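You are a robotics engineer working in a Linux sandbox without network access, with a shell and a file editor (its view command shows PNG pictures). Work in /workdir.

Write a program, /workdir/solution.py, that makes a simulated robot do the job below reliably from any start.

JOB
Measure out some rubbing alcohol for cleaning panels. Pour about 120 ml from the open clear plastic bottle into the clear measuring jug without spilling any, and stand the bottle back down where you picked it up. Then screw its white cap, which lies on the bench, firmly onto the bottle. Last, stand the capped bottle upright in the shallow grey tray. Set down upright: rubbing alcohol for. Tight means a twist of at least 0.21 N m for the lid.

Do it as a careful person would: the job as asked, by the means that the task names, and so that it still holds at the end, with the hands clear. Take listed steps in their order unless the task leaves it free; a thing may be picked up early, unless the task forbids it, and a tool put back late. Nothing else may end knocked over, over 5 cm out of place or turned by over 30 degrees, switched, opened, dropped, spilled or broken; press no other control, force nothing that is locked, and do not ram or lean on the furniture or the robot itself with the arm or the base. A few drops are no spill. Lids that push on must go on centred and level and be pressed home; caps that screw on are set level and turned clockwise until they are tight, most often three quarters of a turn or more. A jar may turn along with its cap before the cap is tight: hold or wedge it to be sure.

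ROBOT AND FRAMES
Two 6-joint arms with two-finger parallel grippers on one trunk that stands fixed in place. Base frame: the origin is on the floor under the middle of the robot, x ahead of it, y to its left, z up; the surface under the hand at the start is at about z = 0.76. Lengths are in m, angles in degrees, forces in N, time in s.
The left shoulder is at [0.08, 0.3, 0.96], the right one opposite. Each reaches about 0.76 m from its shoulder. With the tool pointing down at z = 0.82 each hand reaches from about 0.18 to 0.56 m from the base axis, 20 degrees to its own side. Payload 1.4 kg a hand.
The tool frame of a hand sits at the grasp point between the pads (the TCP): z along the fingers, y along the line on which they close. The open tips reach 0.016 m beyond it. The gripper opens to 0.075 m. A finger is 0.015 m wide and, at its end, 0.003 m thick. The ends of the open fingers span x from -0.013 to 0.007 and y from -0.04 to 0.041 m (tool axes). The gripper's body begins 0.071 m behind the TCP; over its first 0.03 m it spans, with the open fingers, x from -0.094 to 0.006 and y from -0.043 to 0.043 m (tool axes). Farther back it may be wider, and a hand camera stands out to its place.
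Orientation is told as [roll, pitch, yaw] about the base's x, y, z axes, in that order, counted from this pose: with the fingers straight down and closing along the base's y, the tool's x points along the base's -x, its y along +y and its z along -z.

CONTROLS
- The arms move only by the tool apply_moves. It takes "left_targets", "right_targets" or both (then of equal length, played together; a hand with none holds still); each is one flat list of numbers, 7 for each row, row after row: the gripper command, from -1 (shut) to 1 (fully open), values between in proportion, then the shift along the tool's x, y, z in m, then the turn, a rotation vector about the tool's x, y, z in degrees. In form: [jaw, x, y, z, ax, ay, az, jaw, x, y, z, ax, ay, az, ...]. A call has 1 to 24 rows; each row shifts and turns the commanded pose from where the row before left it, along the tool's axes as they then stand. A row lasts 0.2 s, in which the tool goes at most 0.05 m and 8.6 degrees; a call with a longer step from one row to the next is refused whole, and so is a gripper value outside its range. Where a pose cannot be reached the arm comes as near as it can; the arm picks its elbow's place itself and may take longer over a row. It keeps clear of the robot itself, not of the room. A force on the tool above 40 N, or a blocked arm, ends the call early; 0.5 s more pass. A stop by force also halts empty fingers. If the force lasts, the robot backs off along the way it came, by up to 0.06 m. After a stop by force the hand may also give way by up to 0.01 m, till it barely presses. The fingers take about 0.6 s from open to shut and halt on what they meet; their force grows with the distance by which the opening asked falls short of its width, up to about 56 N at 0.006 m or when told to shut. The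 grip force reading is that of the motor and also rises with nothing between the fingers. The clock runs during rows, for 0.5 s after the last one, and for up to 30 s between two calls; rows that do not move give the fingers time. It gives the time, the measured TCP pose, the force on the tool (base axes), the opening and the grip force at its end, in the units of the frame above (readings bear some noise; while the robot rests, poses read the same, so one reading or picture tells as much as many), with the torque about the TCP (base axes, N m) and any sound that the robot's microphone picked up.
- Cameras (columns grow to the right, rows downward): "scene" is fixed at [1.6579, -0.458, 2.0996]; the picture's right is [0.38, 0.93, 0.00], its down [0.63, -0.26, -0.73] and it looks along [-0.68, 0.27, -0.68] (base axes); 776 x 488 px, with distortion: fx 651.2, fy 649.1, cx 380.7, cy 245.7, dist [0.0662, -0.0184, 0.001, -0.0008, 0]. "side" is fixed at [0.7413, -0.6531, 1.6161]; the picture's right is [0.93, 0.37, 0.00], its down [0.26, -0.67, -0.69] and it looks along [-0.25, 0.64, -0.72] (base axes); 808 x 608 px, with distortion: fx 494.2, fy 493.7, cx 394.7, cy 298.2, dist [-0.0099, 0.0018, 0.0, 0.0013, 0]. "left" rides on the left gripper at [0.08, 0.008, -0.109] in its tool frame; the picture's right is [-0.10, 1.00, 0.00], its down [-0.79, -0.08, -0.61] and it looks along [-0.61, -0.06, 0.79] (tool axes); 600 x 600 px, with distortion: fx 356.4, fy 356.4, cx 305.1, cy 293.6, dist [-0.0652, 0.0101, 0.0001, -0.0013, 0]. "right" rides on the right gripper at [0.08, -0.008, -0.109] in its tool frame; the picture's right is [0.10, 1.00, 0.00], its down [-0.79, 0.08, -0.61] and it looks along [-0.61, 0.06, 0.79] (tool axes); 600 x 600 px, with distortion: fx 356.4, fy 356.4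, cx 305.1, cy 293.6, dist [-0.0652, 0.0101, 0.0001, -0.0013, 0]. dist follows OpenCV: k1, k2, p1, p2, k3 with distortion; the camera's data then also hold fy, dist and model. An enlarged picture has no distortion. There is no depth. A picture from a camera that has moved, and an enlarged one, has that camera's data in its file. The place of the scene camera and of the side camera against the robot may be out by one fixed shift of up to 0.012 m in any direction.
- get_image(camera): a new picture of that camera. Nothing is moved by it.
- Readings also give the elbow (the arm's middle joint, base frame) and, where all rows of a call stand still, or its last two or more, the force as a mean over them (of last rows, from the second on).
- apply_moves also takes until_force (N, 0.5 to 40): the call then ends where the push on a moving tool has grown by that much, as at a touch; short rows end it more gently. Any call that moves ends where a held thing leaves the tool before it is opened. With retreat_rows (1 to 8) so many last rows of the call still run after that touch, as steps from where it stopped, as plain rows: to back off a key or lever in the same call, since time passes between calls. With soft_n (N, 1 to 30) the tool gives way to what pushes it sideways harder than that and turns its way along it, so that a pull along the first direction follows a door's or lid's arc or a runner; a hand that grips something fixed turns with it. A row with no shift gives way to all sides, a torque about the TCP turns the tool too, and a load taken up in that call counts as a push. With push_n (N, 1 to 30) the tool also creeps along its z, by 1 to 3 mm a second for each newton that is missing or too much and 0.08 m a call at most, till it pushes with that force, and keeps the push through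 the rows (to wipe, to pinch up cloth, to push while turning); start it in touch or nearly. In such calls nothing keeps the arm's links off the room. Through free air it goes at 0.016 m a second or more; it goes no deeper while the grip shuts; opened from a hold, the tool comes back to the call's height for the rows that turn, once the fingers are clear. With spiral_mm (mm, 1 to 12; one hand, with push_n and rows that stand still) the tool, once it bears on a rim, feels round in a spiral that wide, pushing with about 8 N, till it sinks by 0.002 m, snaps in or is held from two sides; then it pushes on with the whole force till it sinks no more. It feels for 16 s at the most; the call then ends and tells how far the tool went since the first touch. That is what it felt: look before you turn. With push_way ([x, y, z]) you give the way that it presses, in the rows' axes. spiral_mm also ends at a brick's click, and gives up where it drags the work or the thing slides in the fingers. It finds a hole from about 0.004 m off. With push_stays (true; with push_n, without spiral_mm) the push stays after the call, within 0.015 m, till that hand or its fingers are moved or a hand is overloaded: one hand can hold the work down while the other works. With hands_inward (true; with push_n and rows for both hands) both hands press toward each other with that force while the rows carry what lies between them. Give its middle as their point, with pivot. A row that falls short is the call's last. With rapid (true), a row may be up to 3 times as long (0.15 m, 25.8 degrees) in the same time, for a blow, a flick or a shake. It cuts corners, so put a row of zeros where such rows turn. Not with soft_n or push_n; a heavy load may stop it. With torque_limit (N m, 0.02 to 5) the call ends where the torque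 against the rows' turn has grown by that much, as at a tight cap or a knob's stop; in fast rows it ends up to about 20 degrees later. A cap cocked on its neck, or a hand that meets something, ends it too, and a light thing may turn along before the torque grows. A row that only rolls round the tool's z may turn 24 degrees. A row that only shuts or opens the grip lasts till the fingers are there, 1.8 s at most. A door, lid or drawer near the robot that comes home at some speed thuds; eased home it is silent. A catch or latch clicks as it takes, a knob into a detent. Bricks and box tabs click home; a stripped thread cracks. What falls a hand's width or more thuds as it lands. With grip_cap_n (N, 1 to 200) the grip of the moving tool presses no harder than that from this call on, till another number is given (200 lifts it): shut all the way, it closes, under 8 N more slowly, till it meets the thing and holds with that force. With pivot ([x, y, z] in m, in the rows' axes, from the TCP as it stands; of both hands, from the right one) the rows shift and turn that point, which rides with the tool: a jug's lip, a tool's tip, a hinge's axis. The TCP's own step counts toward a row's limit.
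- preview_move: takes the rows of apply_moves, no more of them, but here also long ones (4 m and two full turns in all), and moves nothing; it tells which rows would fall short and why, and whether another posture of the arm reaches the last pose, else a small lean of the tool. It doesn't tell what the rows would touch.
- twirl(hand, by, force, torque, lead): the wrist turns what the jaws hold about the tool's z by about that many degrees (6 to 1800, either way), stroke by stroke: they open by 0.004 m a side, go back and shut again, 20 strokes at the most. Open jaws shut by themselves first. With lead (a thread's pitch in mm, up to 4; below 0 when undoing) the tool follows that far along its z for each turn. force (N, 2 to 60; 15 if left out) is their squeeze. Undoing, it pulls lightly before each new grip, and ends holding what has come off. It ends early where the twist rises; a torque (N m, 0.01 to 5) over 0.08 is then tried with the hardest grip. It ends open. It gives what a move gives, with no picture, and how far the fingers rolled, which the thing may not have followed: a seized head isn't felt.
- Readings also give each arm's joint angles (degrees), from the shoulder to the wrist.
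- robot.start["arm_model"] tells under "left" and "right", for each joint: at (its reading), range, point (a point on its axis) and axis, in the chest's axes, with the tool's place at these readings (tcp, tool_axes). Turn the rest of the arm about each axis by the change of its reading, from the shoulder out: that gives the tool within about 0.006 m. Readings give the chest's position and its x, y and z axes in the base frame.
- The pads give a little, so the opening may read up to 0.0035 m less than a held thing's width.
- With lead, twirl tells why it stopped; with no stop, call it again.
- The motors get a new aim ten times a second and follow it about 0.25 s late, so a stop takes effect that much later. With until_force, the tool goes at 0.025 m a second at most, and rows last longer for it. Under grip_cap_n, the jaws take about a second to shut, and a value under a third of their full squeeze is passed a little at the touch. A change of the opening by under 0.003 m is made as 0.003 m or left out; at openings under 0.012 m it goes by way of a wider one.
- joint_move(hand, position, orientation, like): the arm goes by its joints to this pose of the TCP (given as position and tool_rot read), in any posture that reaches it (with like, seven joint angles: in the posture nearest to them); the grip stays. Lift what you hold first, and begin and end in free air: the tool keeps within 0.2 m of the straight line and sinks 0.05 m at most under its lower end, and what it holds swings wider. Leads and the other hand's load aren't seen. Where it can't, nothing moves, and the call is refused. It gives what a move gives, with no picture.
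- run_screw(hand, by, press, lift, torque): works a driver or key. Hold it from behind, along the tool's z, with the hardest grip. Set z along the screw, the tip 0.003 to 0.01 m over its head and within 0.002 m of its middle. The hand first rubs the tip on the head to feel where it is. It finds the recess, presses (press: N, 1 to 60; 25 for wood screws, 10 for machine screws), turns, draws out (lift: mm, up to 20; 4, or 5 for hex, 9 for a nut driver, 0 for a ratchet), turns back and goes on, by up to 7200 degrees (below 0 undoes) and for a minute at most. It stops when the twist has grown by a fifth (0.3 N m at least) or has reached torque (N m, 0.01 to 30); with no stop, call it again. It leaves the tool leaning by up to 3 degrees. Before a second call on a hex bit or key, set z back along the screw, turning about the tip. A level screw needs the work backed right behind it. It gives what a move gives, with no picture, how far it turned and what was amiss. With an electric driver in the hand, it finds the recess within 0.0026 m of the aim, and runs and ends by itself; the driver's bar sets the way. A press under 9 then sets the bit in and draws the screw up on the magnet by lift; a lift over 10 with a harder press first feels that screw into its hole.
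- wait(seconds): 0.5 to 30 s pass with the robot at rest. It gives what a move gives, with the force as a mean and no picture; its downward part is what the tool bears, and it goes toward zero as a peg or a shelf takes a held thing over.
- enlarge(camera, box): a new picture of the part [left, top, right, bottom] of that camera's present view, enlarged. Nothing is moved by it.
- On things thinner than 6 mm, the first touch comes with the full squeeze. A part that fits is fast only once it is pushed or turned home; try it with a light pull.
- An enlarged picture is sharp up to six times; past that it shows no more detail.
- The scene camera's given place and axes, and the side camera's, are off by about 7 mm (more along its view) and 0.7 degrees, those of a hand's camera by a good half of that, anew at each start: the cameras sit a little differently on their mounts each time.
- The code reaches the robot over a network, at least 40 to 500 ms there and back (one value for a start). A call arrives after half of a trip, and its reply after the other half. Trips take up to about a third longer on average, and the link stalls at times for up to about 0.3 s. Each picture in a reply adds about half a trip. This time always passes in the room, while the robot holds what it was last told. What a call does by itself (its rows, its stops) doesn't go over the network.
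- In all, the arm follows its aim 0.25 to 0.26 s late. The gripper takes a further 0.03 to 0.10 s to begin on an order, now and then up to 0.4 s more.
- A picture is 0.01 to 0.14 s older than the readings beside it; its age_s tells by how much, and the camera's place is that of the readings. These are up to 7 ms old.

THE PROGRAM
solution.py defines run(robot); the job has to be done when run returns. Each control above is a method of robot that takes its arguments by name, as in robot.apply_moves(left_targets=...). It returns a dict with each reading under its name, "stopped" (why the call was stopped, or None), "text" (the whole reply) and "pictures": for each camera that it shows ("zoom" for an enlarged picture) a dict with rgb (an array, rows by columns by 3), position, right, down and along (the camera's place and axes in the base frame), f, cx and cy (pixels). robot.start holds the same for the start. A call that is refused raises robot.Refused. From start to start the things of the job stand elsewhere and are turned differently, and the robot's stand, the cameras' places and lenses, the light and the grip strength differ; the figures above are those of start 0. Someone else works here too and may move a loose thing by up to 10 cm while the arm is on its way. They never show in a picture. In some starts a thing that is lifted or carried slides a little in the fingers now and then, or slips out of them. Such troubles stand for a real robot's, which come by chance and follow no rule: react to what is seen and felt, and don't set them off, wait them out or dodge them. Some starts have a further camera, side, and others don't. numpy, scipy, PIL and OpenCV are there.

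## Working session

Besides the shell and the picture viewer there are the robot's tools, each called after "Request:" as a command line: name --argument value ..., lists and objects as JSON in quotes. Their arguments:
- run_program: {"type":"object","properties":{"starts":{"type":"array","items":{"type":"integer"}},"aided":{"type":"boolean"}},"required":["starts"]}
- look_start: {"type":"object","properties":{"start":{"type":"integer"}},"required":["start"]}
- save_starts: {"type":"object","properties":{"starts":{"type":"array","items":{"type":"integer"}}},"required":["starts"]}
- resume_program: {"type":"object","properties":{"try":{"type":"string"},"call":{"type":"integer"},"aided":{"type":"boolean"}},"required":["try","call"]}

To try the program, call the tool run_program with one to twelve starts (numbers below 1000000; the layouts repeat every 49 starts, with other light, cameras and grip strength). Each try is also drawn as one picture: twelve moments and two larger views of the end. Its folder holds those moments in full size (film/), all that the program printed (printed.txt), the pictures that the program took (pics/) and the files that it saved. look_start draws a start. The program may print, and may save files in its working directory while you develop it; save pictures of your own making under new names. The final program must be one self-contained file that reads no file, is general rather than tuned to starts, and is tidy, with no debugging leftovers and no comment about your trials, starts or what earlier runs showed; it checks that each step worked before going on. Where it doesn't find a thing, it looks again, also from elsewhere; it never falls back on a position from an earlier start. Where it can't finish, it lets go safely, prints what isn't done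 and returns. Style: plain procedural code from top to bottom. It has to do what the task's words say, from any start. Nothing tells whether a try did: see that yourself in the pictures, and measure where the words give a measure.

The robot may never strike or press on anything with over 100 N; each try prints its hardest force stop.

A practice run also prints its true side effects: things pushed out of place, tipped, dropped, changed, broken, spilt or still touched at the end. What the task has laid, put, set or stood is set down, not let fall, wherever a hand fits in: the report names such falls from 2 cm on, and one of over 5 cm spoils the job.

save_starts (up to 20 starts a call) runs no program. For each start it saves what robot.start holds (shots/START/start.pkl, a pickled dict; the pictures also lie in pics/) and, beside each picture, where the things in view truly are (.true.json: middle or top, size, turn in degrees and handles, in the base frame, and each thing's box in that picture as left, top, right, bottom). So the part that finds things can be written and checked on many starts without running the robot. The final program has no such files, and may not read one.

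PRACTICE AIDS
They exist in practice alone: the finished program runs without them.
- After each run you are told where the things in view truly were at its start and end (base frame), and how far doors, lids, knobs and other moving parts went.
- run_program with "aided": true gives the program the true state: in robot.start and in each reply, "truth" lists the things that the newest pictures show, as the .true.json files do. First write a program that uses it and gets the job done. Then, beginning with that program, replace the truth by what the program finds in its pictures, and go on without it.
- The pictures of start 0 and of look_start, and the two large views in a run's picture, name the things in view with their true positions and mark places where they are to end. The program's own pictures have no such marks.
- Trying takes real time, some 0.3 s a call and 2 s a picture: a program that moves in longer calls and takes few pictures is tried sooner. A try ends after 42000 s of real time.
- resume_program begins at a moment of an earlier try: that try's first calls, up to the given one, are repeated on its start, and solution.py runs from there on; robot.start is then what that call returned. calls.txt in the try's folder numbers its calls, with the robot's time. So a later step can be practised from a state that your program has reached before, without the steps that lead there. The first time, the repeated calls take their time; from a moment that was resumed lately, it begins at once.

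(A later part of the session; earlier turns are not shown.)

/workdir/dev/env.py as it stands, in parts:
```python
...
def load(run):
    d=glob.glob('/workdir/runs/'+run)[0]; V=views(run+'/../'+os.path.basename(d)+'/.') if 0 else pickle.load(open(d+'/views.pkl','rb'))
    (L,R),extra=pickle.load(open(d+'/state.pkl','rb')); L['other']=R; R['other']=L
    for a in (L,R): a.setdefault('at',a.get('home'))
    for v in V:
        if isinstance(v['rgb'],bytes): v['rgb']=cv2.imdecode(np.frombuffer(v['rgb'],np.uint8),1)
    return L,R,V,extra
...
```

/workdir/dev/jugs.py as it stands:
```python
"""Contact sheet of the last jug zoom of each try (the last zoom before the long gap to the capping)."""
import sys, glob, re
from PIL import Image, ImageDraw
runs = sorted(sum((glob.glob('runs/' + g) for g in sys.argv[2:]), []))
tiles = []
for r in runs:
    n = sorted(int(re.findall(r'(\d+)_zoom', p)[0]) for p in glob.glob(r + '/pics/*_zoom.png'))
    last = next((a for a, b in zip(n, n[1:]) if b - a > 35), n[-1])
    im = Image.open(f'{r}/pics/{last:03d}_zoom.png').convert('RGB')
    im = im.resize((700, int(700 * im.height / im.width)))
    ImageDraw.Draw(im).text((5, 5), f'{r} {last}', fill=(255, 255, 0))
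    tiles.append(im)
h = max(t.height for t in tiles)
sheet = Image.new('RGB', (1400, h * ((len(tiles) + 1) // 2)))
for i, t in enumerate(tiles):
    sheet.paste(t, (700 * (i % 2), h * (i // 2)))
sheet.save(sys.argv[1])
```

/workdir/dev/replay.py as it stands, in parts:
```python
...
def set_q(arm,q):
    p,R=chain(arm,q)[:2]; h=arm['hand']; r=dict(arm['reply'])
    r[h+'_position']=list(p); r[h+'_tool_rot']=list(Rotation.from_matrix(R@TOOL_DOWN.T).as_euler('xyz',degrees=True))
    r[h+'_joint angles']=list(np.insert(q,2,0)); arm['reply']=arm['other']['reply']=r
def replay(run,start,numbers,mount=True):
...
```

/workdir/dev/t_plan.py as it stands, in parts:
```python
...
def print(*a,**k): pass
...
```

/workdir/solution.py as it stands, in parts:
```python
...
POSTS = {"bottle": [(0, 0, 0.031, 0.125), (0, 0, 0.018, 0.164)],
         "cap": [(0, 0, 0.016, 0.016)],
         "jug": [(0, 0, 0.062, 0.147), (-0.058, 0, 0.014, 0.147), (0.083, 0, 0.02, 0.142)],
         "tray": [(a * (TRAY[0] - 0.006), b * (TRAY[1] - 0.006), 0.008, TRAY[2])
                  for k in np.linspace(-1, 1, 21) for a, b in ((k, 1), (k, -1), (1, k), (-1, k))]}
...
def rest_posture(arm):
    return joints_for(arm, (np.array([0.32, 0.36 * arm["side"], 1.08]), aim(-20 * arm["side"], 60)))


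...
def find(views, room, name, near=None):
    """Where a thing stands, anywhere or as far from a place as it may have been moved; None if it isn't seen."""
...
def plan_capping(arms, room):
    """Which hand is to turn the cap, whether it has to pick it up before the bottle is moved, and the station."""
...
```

Request:
run_program --starts '[333,338,339,341]'

```text
start 333: the program ran to its end; ended at 489 s after 319 calls; force stops 0; side effects: none; picture: runs/050_start333/film.png
truly, at the start (base frame, m): rubbing alcohol bottle middle [0.524, -0.042, 0.839], turned -73.0 degrees; measuring jug middle [0.471, 0.19, 0.832], turned -97.0 degrees; tray for finished work top [0.395, -0.422, 0.764], turned 90.0 degrees; tray for finished work middle [0.395, -0.422, 0.777], turned 90.0 degrees; press plug middle [0.665, -0.2, 0.814], turned -180.0 degrees; lid middle [0.43, 0.02, 0.768], turned -90.0 degrees
truly, at the end (base frame, m): rubbing alcohol bottle middle [0.427, -0.459, 0.843], turned -160.0 degrees; measuring jug middle [0.471, 0.19, 0.832], turned -97.0 degrees; tray for finished work top [0.395, -0.422, 0.764], turned 90.0 degrees; lid middle [0.427, -0.459, 0.918], turned -89.0 degrees; tray for finished work middle [0.395, -0.422, 0.777], turned 90.0 degrees
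truly, parts that move: tongs arm turns from -6 (shut) to 0 (open) degrees: 0 at the start, 0 to 0 on the way, 0 at the end
About 122 ml are in the jug.
The job is done.

start 338: the program ran to its end; ended at 418 s after 248 calls; force stops 0; side effects: none; picture: runs/050_start338/film.png
truly, at the start (base frame, m): rubbing alcohol bottle middle [0.498, 0.097, 0.839], turned -96.0 degrees; measuring jug middle [0.552, 0.304, 0.832], turned 80.0 degrees; tray for finished work top [0.475, -0.305, 0.764], turned -117.0 degrees; tray for finished work middle [0.475, -0.305, 0.777], turned -117.0 degrees; lid middle [0.48, -0.03, 0.768], turned -90.0 degrees; press plug middle [0.715, -0.25, 0.814], turned -180.0 degrees
truly, at the end (base frame, m): rubbing alcohol bottle middle [0.525, -0.306, 0.843], turned -120.0 degrees; measuring jug middle [0.552, 0.304, 0.832], turned 80.0 degrees; tray for finished work top [0.475, -0.305, 0.764], turned -117.0 degrees; lid middle [0.525, -0.306, 0.918], turned -16.0 degrees; tray for finished work middle [0.475, -0.305, 0.777], turned -117.0 degrees
truly, parts that move: tongs arm turns from -6 (shut) to 0 (open) degrees: 0 at the start, 0 to 0 on the way, 0 at the end
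About 122 ml are in the jug.
The job is done.

start 339: the program ran to its end; ended at 527 s after 279 calls; force stops 0; side effects: none; picture: runs/050_start339/film.png
truly, at the start (base frame, m): rubbing alcohol bottle middle [0.463, -0.14, 0.839], turned 0.0 degrees; measuring jug middle [0.509, 0.161, 0.832], turned -1.0 degrees; tray for finished work top [0.433, -0.458, 0.764], turned 90.0 degrees; tray for finished work middle [0.433, -0.458, 0.777], turned 90.0 degrees; press plug middle [0.665, -0.25, 0.814], turned -180.0 degrees; lid middle [0.43, -0.03, 0.768], turned -90.0 degrees; press cord middle [0.738, 0.034, 0.855]
truly, at the end (base frame, m): rubbing alcohol bottle middle [0.454, -0.486, 0.843], turned -47.0 degrees; measuring jug middle [0.509, 0.161, 0.832], turned -1.0 degrees; tray for finished work top [0.433, -0.458, 0.764], turned 90.0 degrees; lid middle [0.454, -0.486, 0.918], turned -167.0 degrees; tray for finished work middle [0.433, -0.458, 0.777], turned 90.0 degrees; press plug middle [0.665, -0.25, 0.814], turned -180.0 degrees
truly, parts that move: breaker reset button slides from 0 (shut) to 4 (open) mm: -0 at the start, -0 to -0 on the way, -0 at the end; tongs arm turns from -6 (shut) to 0 (open) degrees: 0 at the start, 0 to 0 on the way, 0 at the end
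About 117 ml are in the jug.
The job is done.

start 341: the program ran to its end; ended at 482 s after 310 calls; force stops 0; side effects: none; picture: runs/050_start341/film.png
truly, at the start (base frame, m): rubbing alcohol bottle middle [0.563, -0.138, 0.839], turned 130.0 degrees; measuring jug middle [0.499, 0.206, 0.832], turned 37.0 degrees; tray for finished work top [0.479, -0.378, 0.764], turned -170.0 degrees; tray for finished work middle [0.479, -0.378, 0.777], turned -170.0 degrees; lid middle [0.48, -0.03, 0.768], turned -90.0 degrees; press plug middle [0.715, -0.25, 0.814], turned -180.0 degrees
truly, at the end (base frame, m): rubbing alcohol bottle middle [0.531, -0.382, 0.843], turned 93.0 degrees; measuring jug middle [0.499, 0.206, 0.832], turned 37.0 degrees; tray for finished work top [0.479, -0.378, 0.764], turned -170.0 degrees; lid middle [0.531, -0.382, 0.917], turned -113.0 degrees; tray for finished work middle [0.479, -0.378, 0.777], turned -170.0 degrees
About 122 ml are in the jug.
The job is done.
```

```bash
cd /workdir && md5sum solution.py && cat parts/*.py | md5sum && ls runs | tail -14 && python3 dev/jugs.py /tmp/x.png '050_*' && for r in runs/050_*; do echo $r; cat $r/printed.txt; done; ls runs/*_start333; cat runs/04*_start333/printed.txt
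```

```text
4aa5b92e88a6258bf3b1585d317f5ecd  solution.py
4aa5b92e88a6258bf3b1585d317f5ecd  -
043_start322
046_start322
047_start327
047_start330
047_start331
047_start332
048_start333
048_start335
048_start336
048_start337
050_start333
050_start338
050_start339
050_start341
runs/050_start333
About 122 ml are in the jug.
The job is done.
runs/050_start338
About 122 ml are in the jug.
The job is done.
runs/050_start339
About 117 ml are in the jug.
The job is done.
runs/050_start341
About 122 ml are in the jug.
The job is done.
runs/048_start333:
calls.txt
film
film.png
pics
printed.txt
solution.py

runs/050_start333:
calls.txt
film
film.png
pics
printed.txt
solution.py
About 122 ml are in the jug.
While screwing the cap on: the hands have no room to screw the cap on.
While screwing the cap on: the hands have no room to screw the cap on.
While screwing the cap on: the hands have no room to screw the cap on.
While screwing the cap on: the hands have no room to screw the cap on.
While screwing the cap on: the hands have no room to screw the cap on.
While screwing the cap on: the hands have no room to screw the cap on.
While screwing the cap on: the hands have no room to screw the cap on.
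While screwing the cap on: the hands have no room to screw the cap on.
Not done: screwing the cap on; standing the bottle in the tray.
```

View /tmp/x.png

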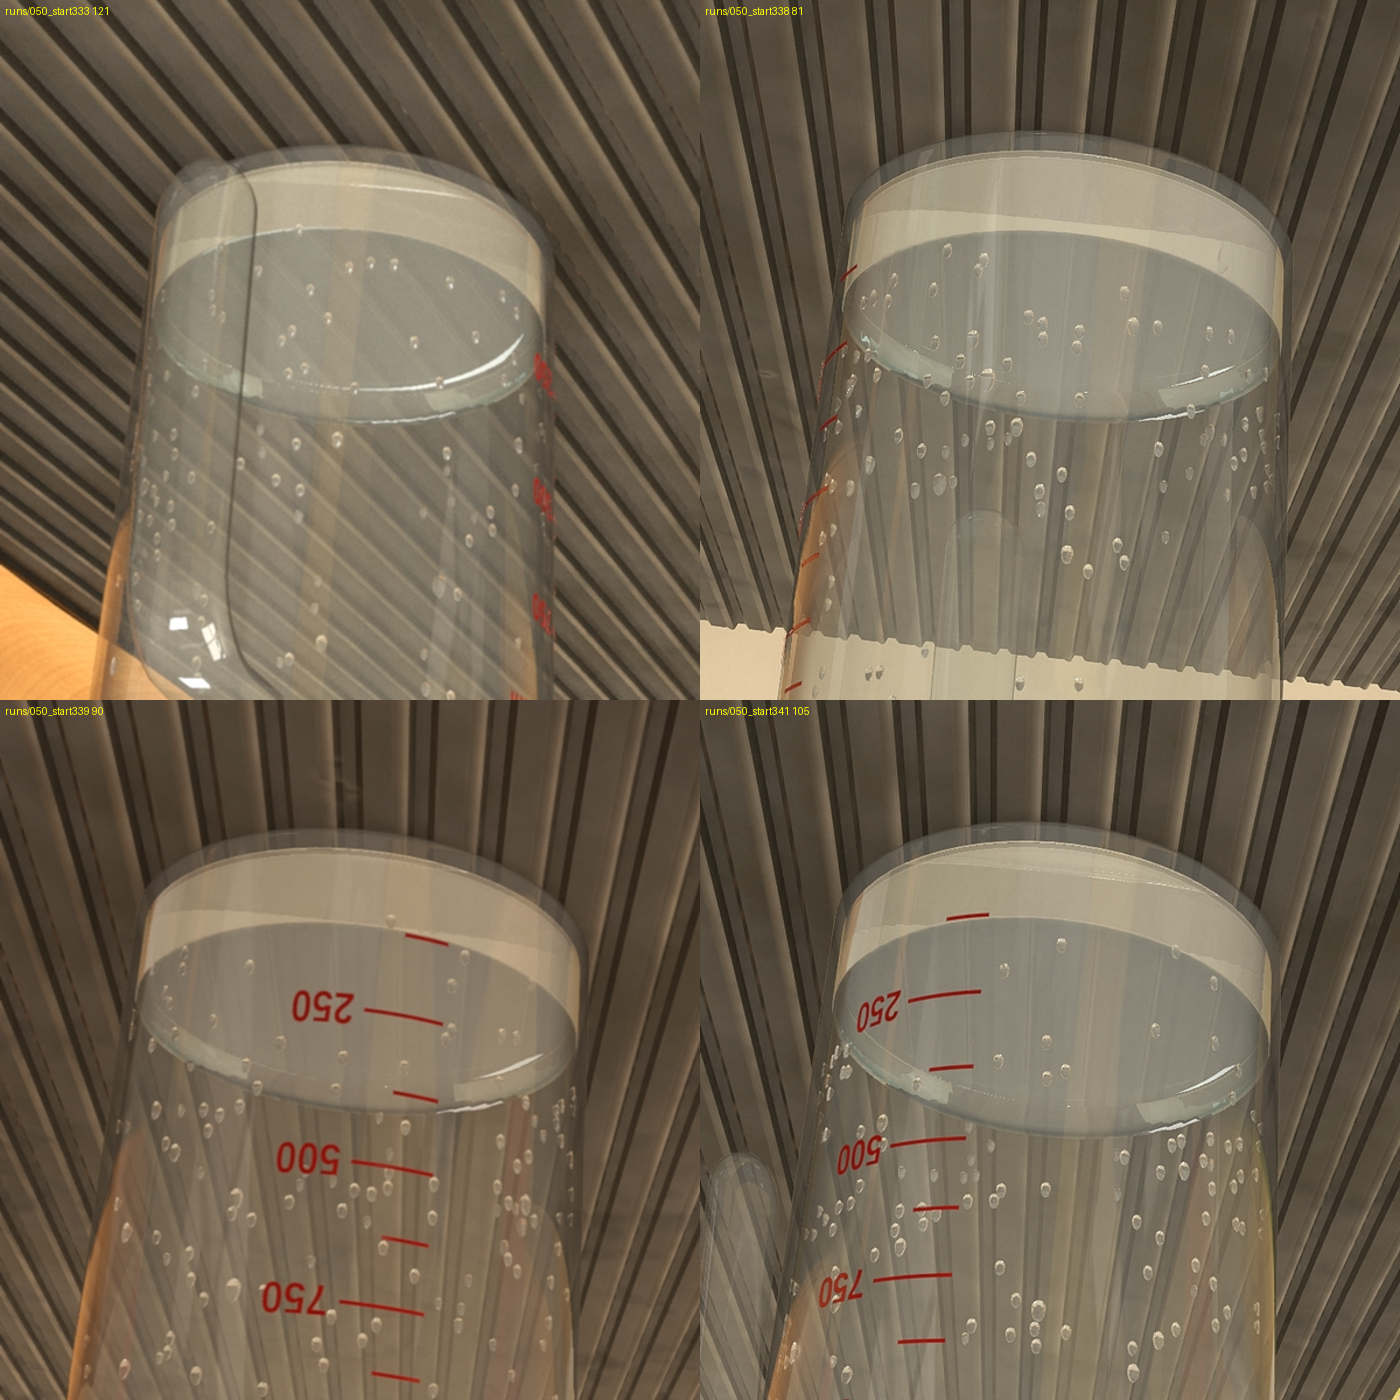

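View /workdir/runs/050_start333/film.png

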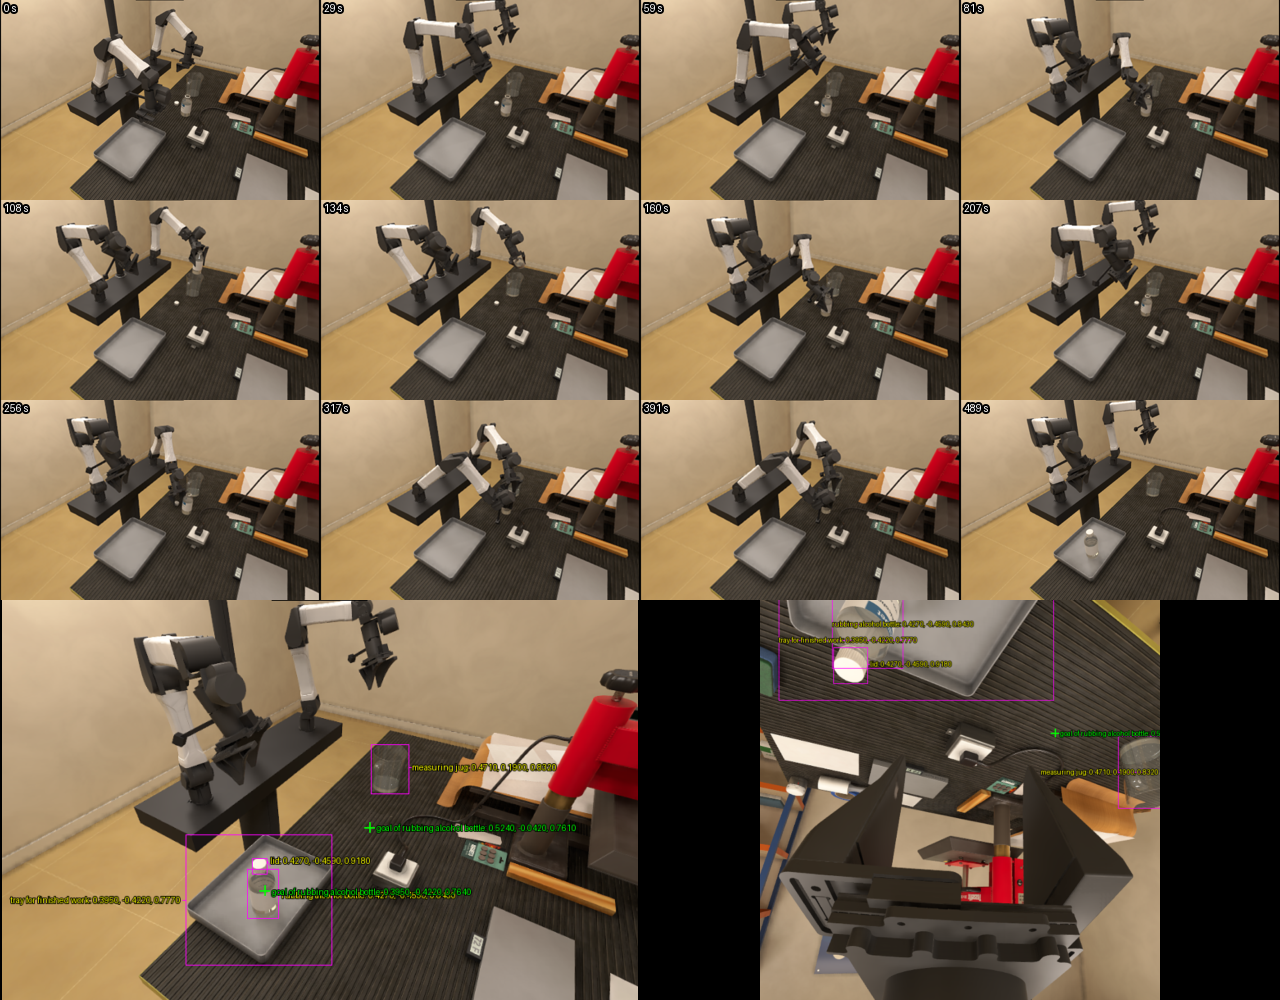

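```bash
cd /workdir && cat dev/replay.py; echo ------; cat dev/t_333.py; echo ------; cat dev/t_333b.py; echo; grep -n "get_image" runs/048_start333/calls.txt | cut -c1-110 | head -50
```

```text
exec(open('/workdir/dev/env.py').read())
from PIL import Image
import re
def set_q(arm,q):
    p,R=chain(arm,q)[:2]; h=arm['hand']; r=dict(arm['reply'])
    r[h+'_position']=list(p); r[h+'_tool_rot']=list(Rotation.from_matrix(R@TOOL_DOWN.T).as_euler('xyz',degrees=True))
    r[h+'_joint angles']=list(np.insert(q,2,0)); arm['reply']=arm['other']['reply']=r
def replay(run,start,numbers,mount=True):
    arms=dict(zip(('left','right'),fake(start))); out=[]
    files=[f for f in sorted(glob.glob(f'/workdir/runs/{run}/pics/*.png')) if re.search('left|right',f) and int(os.path.basename(f)[:3]) in numbers]
    for f in files:
        arm=arms['left' if 'left' in f else 'right']; pic=json.load(open(f[:-3]+'json')); pic['rgb']=np.array(Image.open(f).convert('RGB'))
        shift,axes=arm['mount_read']; R=camera_axes(pic)@axes.T
        set_q(arm['other'],rest_posture(arm['other']))
        set_q(arm,solve_chain(arm,np.array(pic['position'])-R@shift,R,HOME,0)[0])
        arm['robot'].get_image=lambda camera:{'pictures':{camera:pic}}
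        v=look_at_bench(arm); v['n']=os.path.basename(f)[:-4]; out.append(v)
        own=[v for v in out if v['hand']==arm['hand']]
        if len(own)==4 and mount: fit_mount(arm,own)
    for v in out: place_view(arms[v['hand']],v)
    return arms,out
------
__name__='x'
exec(open('/workdir/dev/t_plan.py').read())
room=mkroom(333); room['jug']={'foot':np.array([.485,.117,.76])-.014*heading(-95),'azimuth':-95}
L,R=fake(0); put(L,rest_posture(L)); put(R,rest_posture(R)); ROOM=room
_p(room)
for a in (L,R):
    _p(a['hand'],'cap grasps',sorted([(round(c*1000),round(o[1])) for c,o in grasps(a,room,'cap')])[::-1][:6])
    nb={k:v for k,v in room.items() if k!='bottle'}
    _p(a['hand'],'cap grasps no bottle',sorted([(round(c*1000),round(o[1])) for c,o in grasps(a,nb,'cap')])[::-1][:6])
    _p(a['hand'],'bottle grasps',sorted([(round(c*1000),round(o[1])) for c,o in grasps(a,room,'bottle')])[::-1][:6])
    _p('station w/o cap',_ps(a,{k:v for k,v in room.items() if k!='cap'}))
------
exec(open('/workdir/dev/replay.py').read())
cv2.setNumThreads(1)
arms,V=replay('048_start333',333,[*range(1,24),44,47,54,*range(120,138)])
room={}
for n in POSTS: room[n]=find(V[:8],room,n)
print(room)
for v in V[8:11]: print(v['n'],find([v],room,'jug',room['jug']))
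print('round',{n:find(V[11:],room,n) for n in POSTS})
pickle.dump(V,open('/tmp/v333.pkl','wb'))
tile([bgr(v) for v in V[8:11]],3,'/tmp/a.png')

4:4 4.8 s get_image
6:6 7.5 s get_image
8:8 11.5 s get_image
10:10 14.7 s get_image
13:13 19.2 s get_image
15:15 21.8 s get_image
17:17 25.6 s get_image
19:19 28.8 s get_image
22:22 42.5 s get_image
26:26 50.7 s get_image
30:30 55.0 s get_image
34:34 60.8 s get_image
36:36 63.9 s get_image
38:38 66.4 s get_image
44:44 78.3 s get_image
45:45 79.0 s get_image
47:47 83.2 s get_image
85:85 124.0 s get_image
96:96 136.0 s get_image
100:100 144.8 s get_image
102:102 147.2 s get_image
104:104 150.9 s get_image
106:106 154.1 s get_image
109:109 158.8 s get_image
111:111 161.3 s get_image
113:113 165.1 s get_image
115:115 168.2 s get_image
122:122 192.1 s get_image
124:124 194.6 s get_image
126:126 198.4 s get_image
128:128 201.5 s get_image
131:131 206.1 s get_image
133:133 208.7 s get_image
135:135 212.6 s get_image
137:137 215.9 s get_image
144:144 239.9 s get_image
146:146 242.5 s get_image
148:148 246.3 s get_image
150:150 249.6 s get_image
153:153 254.4 s get_image
155:155 257.1 s get_image
157:157 261.0 s get_image
159:159 264.4 s get_image
162:162 275.1 s get_image
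164:164 277.8 s get_image
166:166 281.6 s get_image
168:168 284.9 s get_image
171:171 289.9 s get_image
173:173 292.6 s get_image
175:175 296.5 s get_image
```

Request:
run_program --starts '[342,353,366,379]'

```text
start 342: the program ran to its end; ended at 433 s after 249 calls; force stops 0; side effects: none; picture: runs/051_start342/film.png
truly, at the start (base frame, m): rubbing alcohol bottle middle [0.432, 0.03, 0.839], turned 3.0 degrees; measuring jug middle [0.544, 0.298, 0.832], turned 7.0 degrees; tray for finished work top [0.461, -0.398, 0.764], turned -107.0 degrees; tray for finished work middle [0.461, -0.398, 0.777], turned -107.0 degrees; lid middle [0.48, -0.08, 0.768], turned -90.0 degrees; press plug middle [0.715, -0.3, 0.814], turned -180.0 degrees
truly, at the end (base frame, m): rubbing alcohol bottle middle [0.5, -0.403, 0.843], turned -32.0 degrees; measuring jug middle [0.544, 0.298, 0.832], turned 7.0 degrees; tray for finished work top [0.461, -0.398, 0.764], turned -107.0 degrees; lid middle [0.5, -0.403, 0.918], turned -65.0 degrees; tray for finished work middle [0.461, -0.398, 0.777], turned -107.0 degrees
truly, parts that move: tongs arm turns from -6 (shut) to 0 (open) degrees: 0 at the start, 0 to 0 on the way, 0 at the end
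About 121 ml are in the jug.
The job is done.

start 353: the program ran to its end; ended at 464 s after 296 calls; force stops 0; side effects: none; picture: runs/051_start353/film.png
truly, at the start (base frame, m): rubbing alcohol bottle middle [0.551, -0.114, 0.839], turned -138.0 degrees; measuring jug middle [0.407, 0.128, 0.832], turned -87.0 degrees; tray for finished work top [0.443, -0.412, 0.764], turned 170.0 degrees; tray for finished work middle [0.443, -0.412, 0.777], turned 170.0 degrees; press plug middle [0.665, -0.25, 0.814], turned -180.0 degrees; lid middle [0.43, -0.03, 0.768], turned -90.0 degrees; press cord middle [0.738, 0.034, 0.855]
truly, at the end (base frame, m): rubbing alcohol bottle middle [0.49, -0.412, 0.843], turned 169.0 degrees; measuring jug middle [0.407, 0.128, 0.832], turned -86.0 degrees; tray for finished work top [0.443, -0.412, 0.764], turned 170.0 degrees; lid middle [0.49, -0.412, 0.918], turned -106.0 degrees; tray for finished work middle [0.443, -0.412, 0.777], turned 170.0 degrees; press plug middle [0.665, -0.25, 0.814], turned -180.0 degrees
About 124 ml are in the jug.
The job is done.

start 366: the program ran to its end; ended at 549 s after 283 calls; force stops 0; side effects: none; picture: runs/051_start366/film.png
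truly, at the start (base frame, m): rubbing alcohol bottle middle [0.553, -0.007, 0.839], turned 42.0 degrees; measuring jug middle [0.428, 0.214, 0.832], turned -93.0 degrees; tray for finished work top [0.437, -0.5, 0.764], turned -90.0 degrees; tray for finished work middle [0.437, -0.5, 0.777], turned -90.0 degrees; press plug middle [0.665, -0.25, 0.814], turned -180.0 degrees; lid middle [0.43, -0.03, 0.768], turned -90.0 degrees; press cord middle [0.738, 0.034, 0.855]
truly, at the end (base frame, m): rubbing alcohol bottle middle [0.471, -0.518, 0.843], turned -33.0 degrees; measuring jug middle [0.428, 0.214, 0.832], turned -93.0 degrees; tray for finished work top [0.437, -0.5, 0.764], turned -90.0 degrees; lid middle [0.471, -0.518, 0.918], turned -100.0 degrees; tray for finished work middle [0.437, -0.5, 0.777], turned -90.0 degrees; press plug middle [0.665, -0.25, 0.814], turned -180.0 degrees
truly, parts that move: breaker reset button slides from 0 (shut) to 4 (open) mm: -0 at the start, -0 to -0 on the way, -0 at the end
About 119 ml are in the jug.
The job is done.

start 379: the program ran to its end; ended at 446 s after 297 calls; force stops 0; side effects: none; picture: runs/051_start379/film.png
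truly, at the start (base frame, m): rubbing alcohol bottle middle [0.478, 0.027, 0.839], turned 55.0 degrees; measuring jug middle [0.45, 0.229, 0.832], turned -60.0 degrees; tray for finished work top [0.385, -0.437, 0.764], turned -87.0 degrees; tray for finished work middle [0.385, -0.437, 0.777], turned -87.0 degrees; press plug middle [0.615, -0.25, 0.814], turned -180.0 degrees; lid middle [0.38, -0.03, 0.768], turned -90.0 degrees; press cord middle [0.688, 0.034, 0.855]
truly, at the end (base frame, m): rubbing alcohol bottle middle [0.41, -0.475, 0.843], turned -46.0 degrees; measuring jug middle [0.45, 0.229, 0.832], turned -60.0 degrees; tray for finished work top [0.385, -0.437, 0.764], turned -87.0 degrees; lid middle [0.41, -0.475, 0.918], turned -90.0 degrees; tray for finished work middle [0.385, -0.437, 0.777], turned -87.0 degrees; press plug middle [0.615, -0.25, 0.814], turned -180.0 degrees
truly, parts that move: tongs arm turns from -6 (shut) to 0 (open) degrees: 0 at the start, 0 to 0 on the way, 0 at the end
About 115 ml are in the jug.
While standing the bottle in the tray: the bottle has slid down in the fingers.
The job is done.
```

```bash
cd /workdir && md5sum solution.py && python3 dev/jugs.py /tmp/x.png '051_*' && cat > dev/t_333c.py <<'E'
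exec(open('/workdir/dev/replay.py').read())
cv2.setNumThreads(1)
arms,V=replay('048_start333',333,[*range(1,24),44,47,54,*range(120,138)])
show=lambda p:p and (p['foot'][:2].round(3),float(p['azimuth']))
room={}
for n in POSTS: room[n]=find(V[:8],room,n)
print('survey',{n:show(p) for n,p in room.items()})
for v in V[8:-8]: print('single',v['n'],show(find([v],room,'jug',room['jug'])))
for n in POSTS: room[n]=find(V[-8:],room,n) or room[n]
print('round',{n:show(p) for n,p in room.items()})
L,R=arms['left'],arms['right']
set_q(L,rest_posture(L)); set_q(R,rest_posture(R))
r=plan_capping([L,R],room); print('plan',r[0]['hand'],r[1:])
E
timeout 500 python3 dev/t_333c.py; ls runs/051_start379/pics | tail -22; tail -50 runs/051_start379/calls.txt | cut -c1-90
```

```text
4aa5b92e88a6258bf3b1585d317f5ecd  solution.py
survey {'bottle': (array([ 0.525, -0.043]), 0.0), 'cap': (array([0.433, 0.018]), 0.0), 'jug': (array([0.479, 0.205]), 261.0), 'tray': (array([ 0.4  , -0.424]), 90.33233073933567)}
single 044_right (array([0.493, 0.135]), 261.0)
single 047_right (array([0.49 , 0.133]), 261.0)
single 054_right (array([0.492, 0.132]), 261.0)
round {'bottle': (array([ 0.519, -0.042]), 0.0), 'cap': (array([0.434, 0.019]), 0.0), 'jug': (array([0.493, 0.131]), 264.0), 'tray': (array([ 0.399, -0.424]), 90.14325887675496)}
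plan left (True, array([ 0.4433, -0.02  ,  0.76  ]), np.int64(90))
297_right.json
297_right.png
302_right.json
302_right.png
306_right.json
306_right.png
310_right.json
310_right.png
316_left.json
316_left.png
318_right.json
318_right.png
326_right.json
326_right.png
330_right.json
330_right.png
332_right.json
332_right.png
334_right.json
334_right.png
336_right.json
336_right.png
248 366.5 s apply_moves
249 367.3 s apply_moves
250 368.1 s apply_moves
251 369.0 s apply_moves
252 370.2 s apply_moves
253 371.0 s apply_moves
254 371.9 s apply_moves
255 373.9 s apply_moves
256 375.9 s apply_moves
257 375.9 s get_image
258 380.6 s apply_moves
259 384.8 s apply_moves
260 384.8 s get_image
261 386.7 s apply_moves
262 389.3 s apply_moves
263 390.1 s apply_moves
264 390.1 s get_image
265 391.3 s apply_moves
266 393.4 s apply_moves
267 394.2 s apply_moves
268 394.3 s get_image
269 396.7 s apply_moves
270 398.0 s apply_moves
271 399.6 s apply_moves
272 399.6 s get_image
273 406.2 s apply_moves
274 409.4 s apply_moves
275 410.3 s apply_moves
276 414.1 s apply_moves
277 414.1 s get_image
278 417.8 s apply_moves
279 417.8 s get_image
280 419.7 s apply_moves
281 420.9 s apply_moves
282 422.0 s apply_moves
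283 422.8 s apply_moves
284 423.8 s apply_moves
285 425.3 s apply_moves
286 427.5 s apply_moves
287 427.6 s get_image
288 431.8 s apply_moves
289 433.2 s apply_moves
290 433.2 s get_image
291 435.7 s apply_moves
292 435.8 s get_image
293 439.4 s apply_moves
294 439.5 s get_image
295 442.5 s apply_moves
296 442.6 s get_image
297 445.7 s apply_moves
```

View /tmp/x.png

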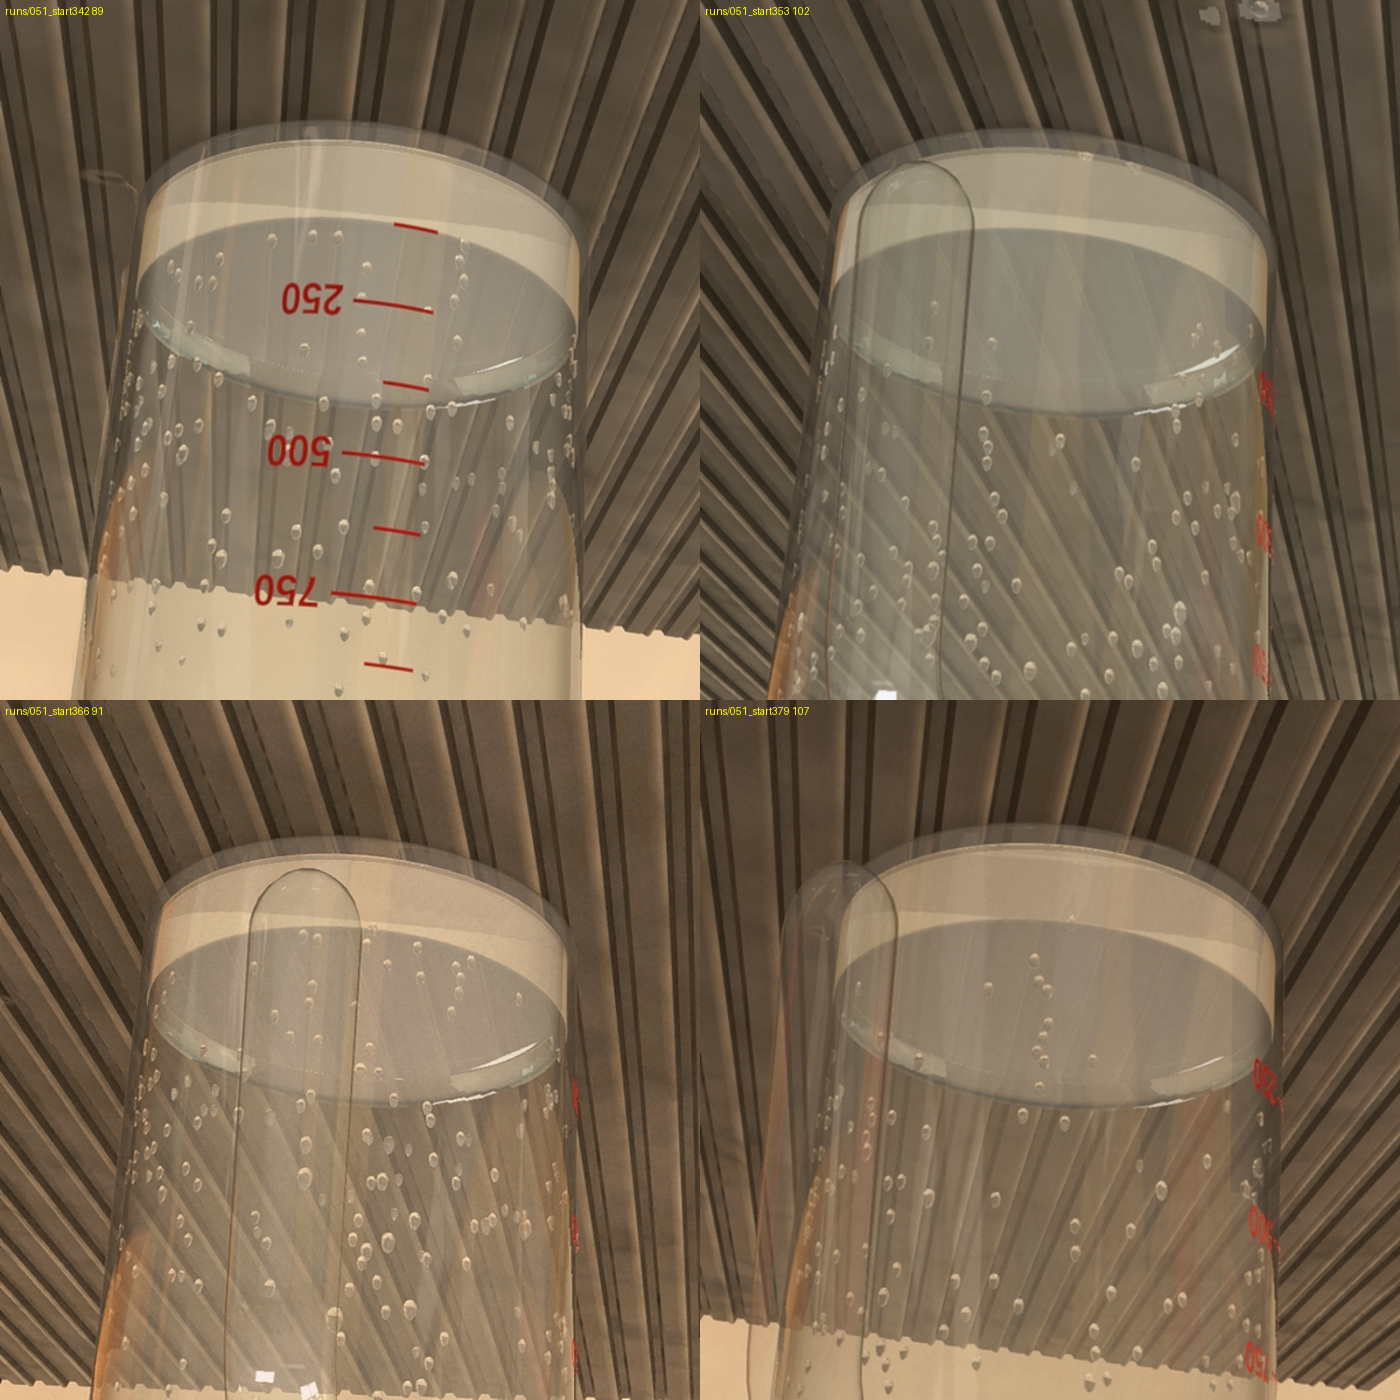

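View /workdir/runs/051_start379/film.png

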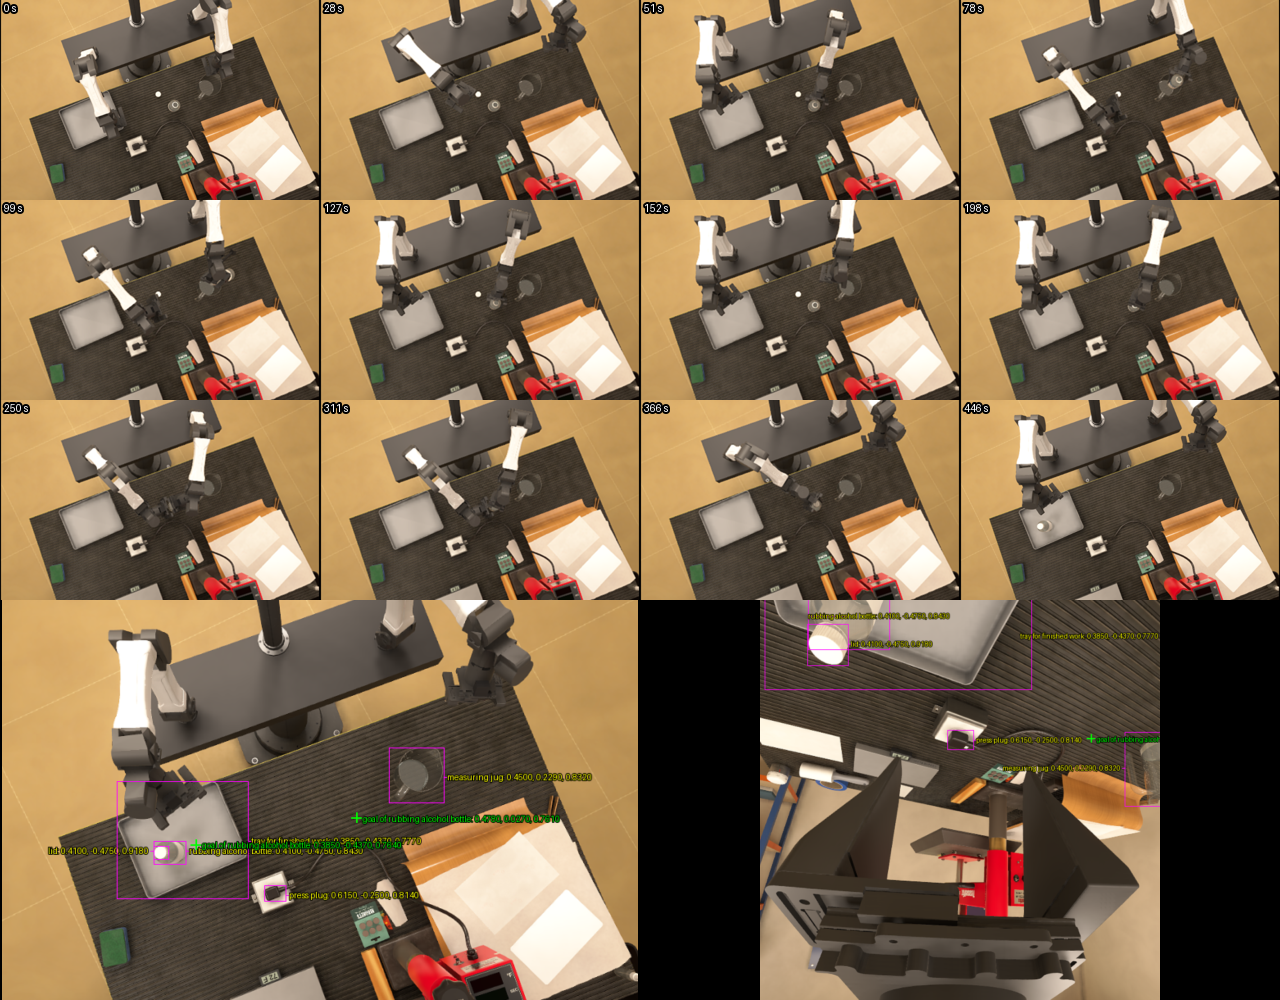

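```bash
cd /workdir && ls runs/051_start353/pics | grep zoom.png | head -40 | tr '\n' ' '; echo; ls runs/051_start379/pics | grep png | tail -18 | tr '\n' ' '; python3 - <<'E'
import cv2,glob,numpy as np,os
fs=[f for f in sorted(glob.glob('runs/051_start353/pics/*zoom.png')) if int(os.path.basename(f)[:3])<=102]
pick=[fs[int(i)] for i in np.linspace(0,len(fs)-1,8)]
ims=[]
for f in pick:
    im=cv2.resize(cv2.imread(f),(400,400),interpolation=cv2.INTER_AREA); cv2.putText(im,os.path.basename(f),(5,395),0,.5,(0,255,255),1); ims.append(im)
fs=[f for f in sorted(glob.glob('runs/051_start379/pics/*right.png'))][-13:-9]
for f in fs:
    im=cv2.resize(cv2.imread(f),(400,400),interpolation=cv2.INTER_AREA); cv2.putText(im,'379 '+os.path.basename(f),(5,395),0,.5,(0,255,255),1); ims.append(im)
cv2.imwrite('/tmp/a.png',np.vstack([np.hstack(ims[i:i+4]) for i in (0,4,8)]))
E
```

```text
062_zoom.png 067_zoom.png 070_zoom.png 072_zoom.png 074_zoom.png 076_zoom.png 078_zoom.png 081_zoom.png 083_zoom.png 085_zoom.png 087_zoom.png 089_zoom.png 091_zoom.png 094_zoom.png 096_zoom.png 098_zoom.png 102_zoom.png 183_zoom.png 190_zoom.png 194_zoom.png 213_zoom.png 216_zoom.png 220_zoom.png 223_zoom.png 229_zoom.png 239_zoom.png 248_zoom.png 256_zoom.png 264_zoom.png 272_zoom.png 280_zoom.png 287_zoom.png 
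262_right.png 265_right.png 270_right.png 274_right.png 278_right.png 282_right.png 294_right.png 297_right.png 302_right.png 306_right.png 310_right.png 316_left.png 318_right.png 326_right.png 330_right.png 332_right.png 334_right.png 336_right.png 
```

View /tmp/a.png

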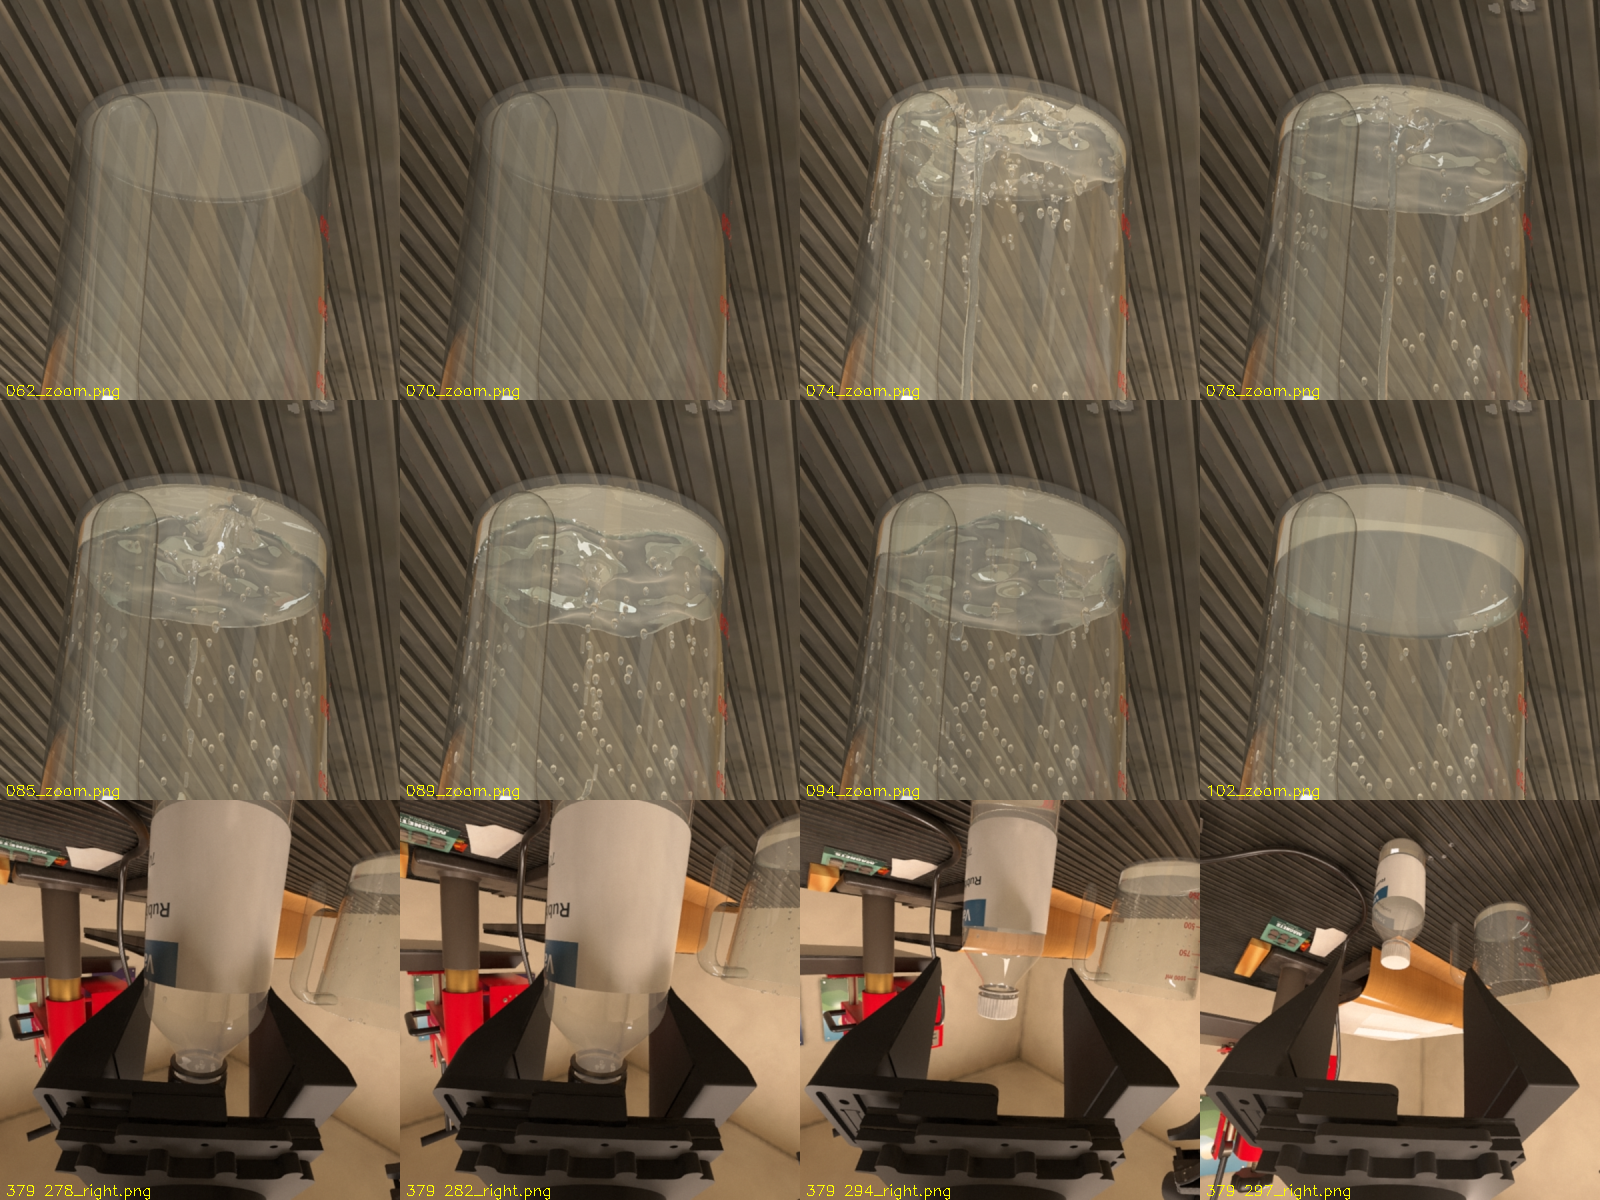

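```bash
cd /workdir && cat > dev/drops.py <<'E'
# drops.py pattern : the same survey pose before and after the pour, side by side
import cv2,glob,numpy as np,os,json,sys
rows=[]
for d in sorted(glob.glob('/workdir/runs/'+sys.argv[1])):
    fs=[f for f in sorted(glob.glob(d+'/pics/*_left.png')) if not os.path.basename(f).startswith('000')]
    P=[np.r_[json.load(open(f[:-3]+'json'))['position'],json.load(open(f[:-3]+'json'))['along']] for f in fs]
    row=[]
    for k in (0,3):
        j=min(range(4,len(fs)),key=lambda j:np.linalg.norm(P[j]-P[k]))
        for f in (fs[k],fs[j]):
            im=cv2.imread(f)[:360]; im=(255*(im/255.)**.75).astype(np.uint8); cv2.putText(im,d[-3:]+' '+os.path.basename(f),(5,355),0,.5,(0,255,255),1); row.append(im)
    rows.append(np.hstack([row[0],row[1],row[3]]))
cv2.imwrite(sys.argv[2],np.vstack(rows))
E
python3 dev/drops.py '051_*' /tmp/a.png; python3 dev/drops.py '050_*' /tmp/b.png
```

```text
(no output)
```

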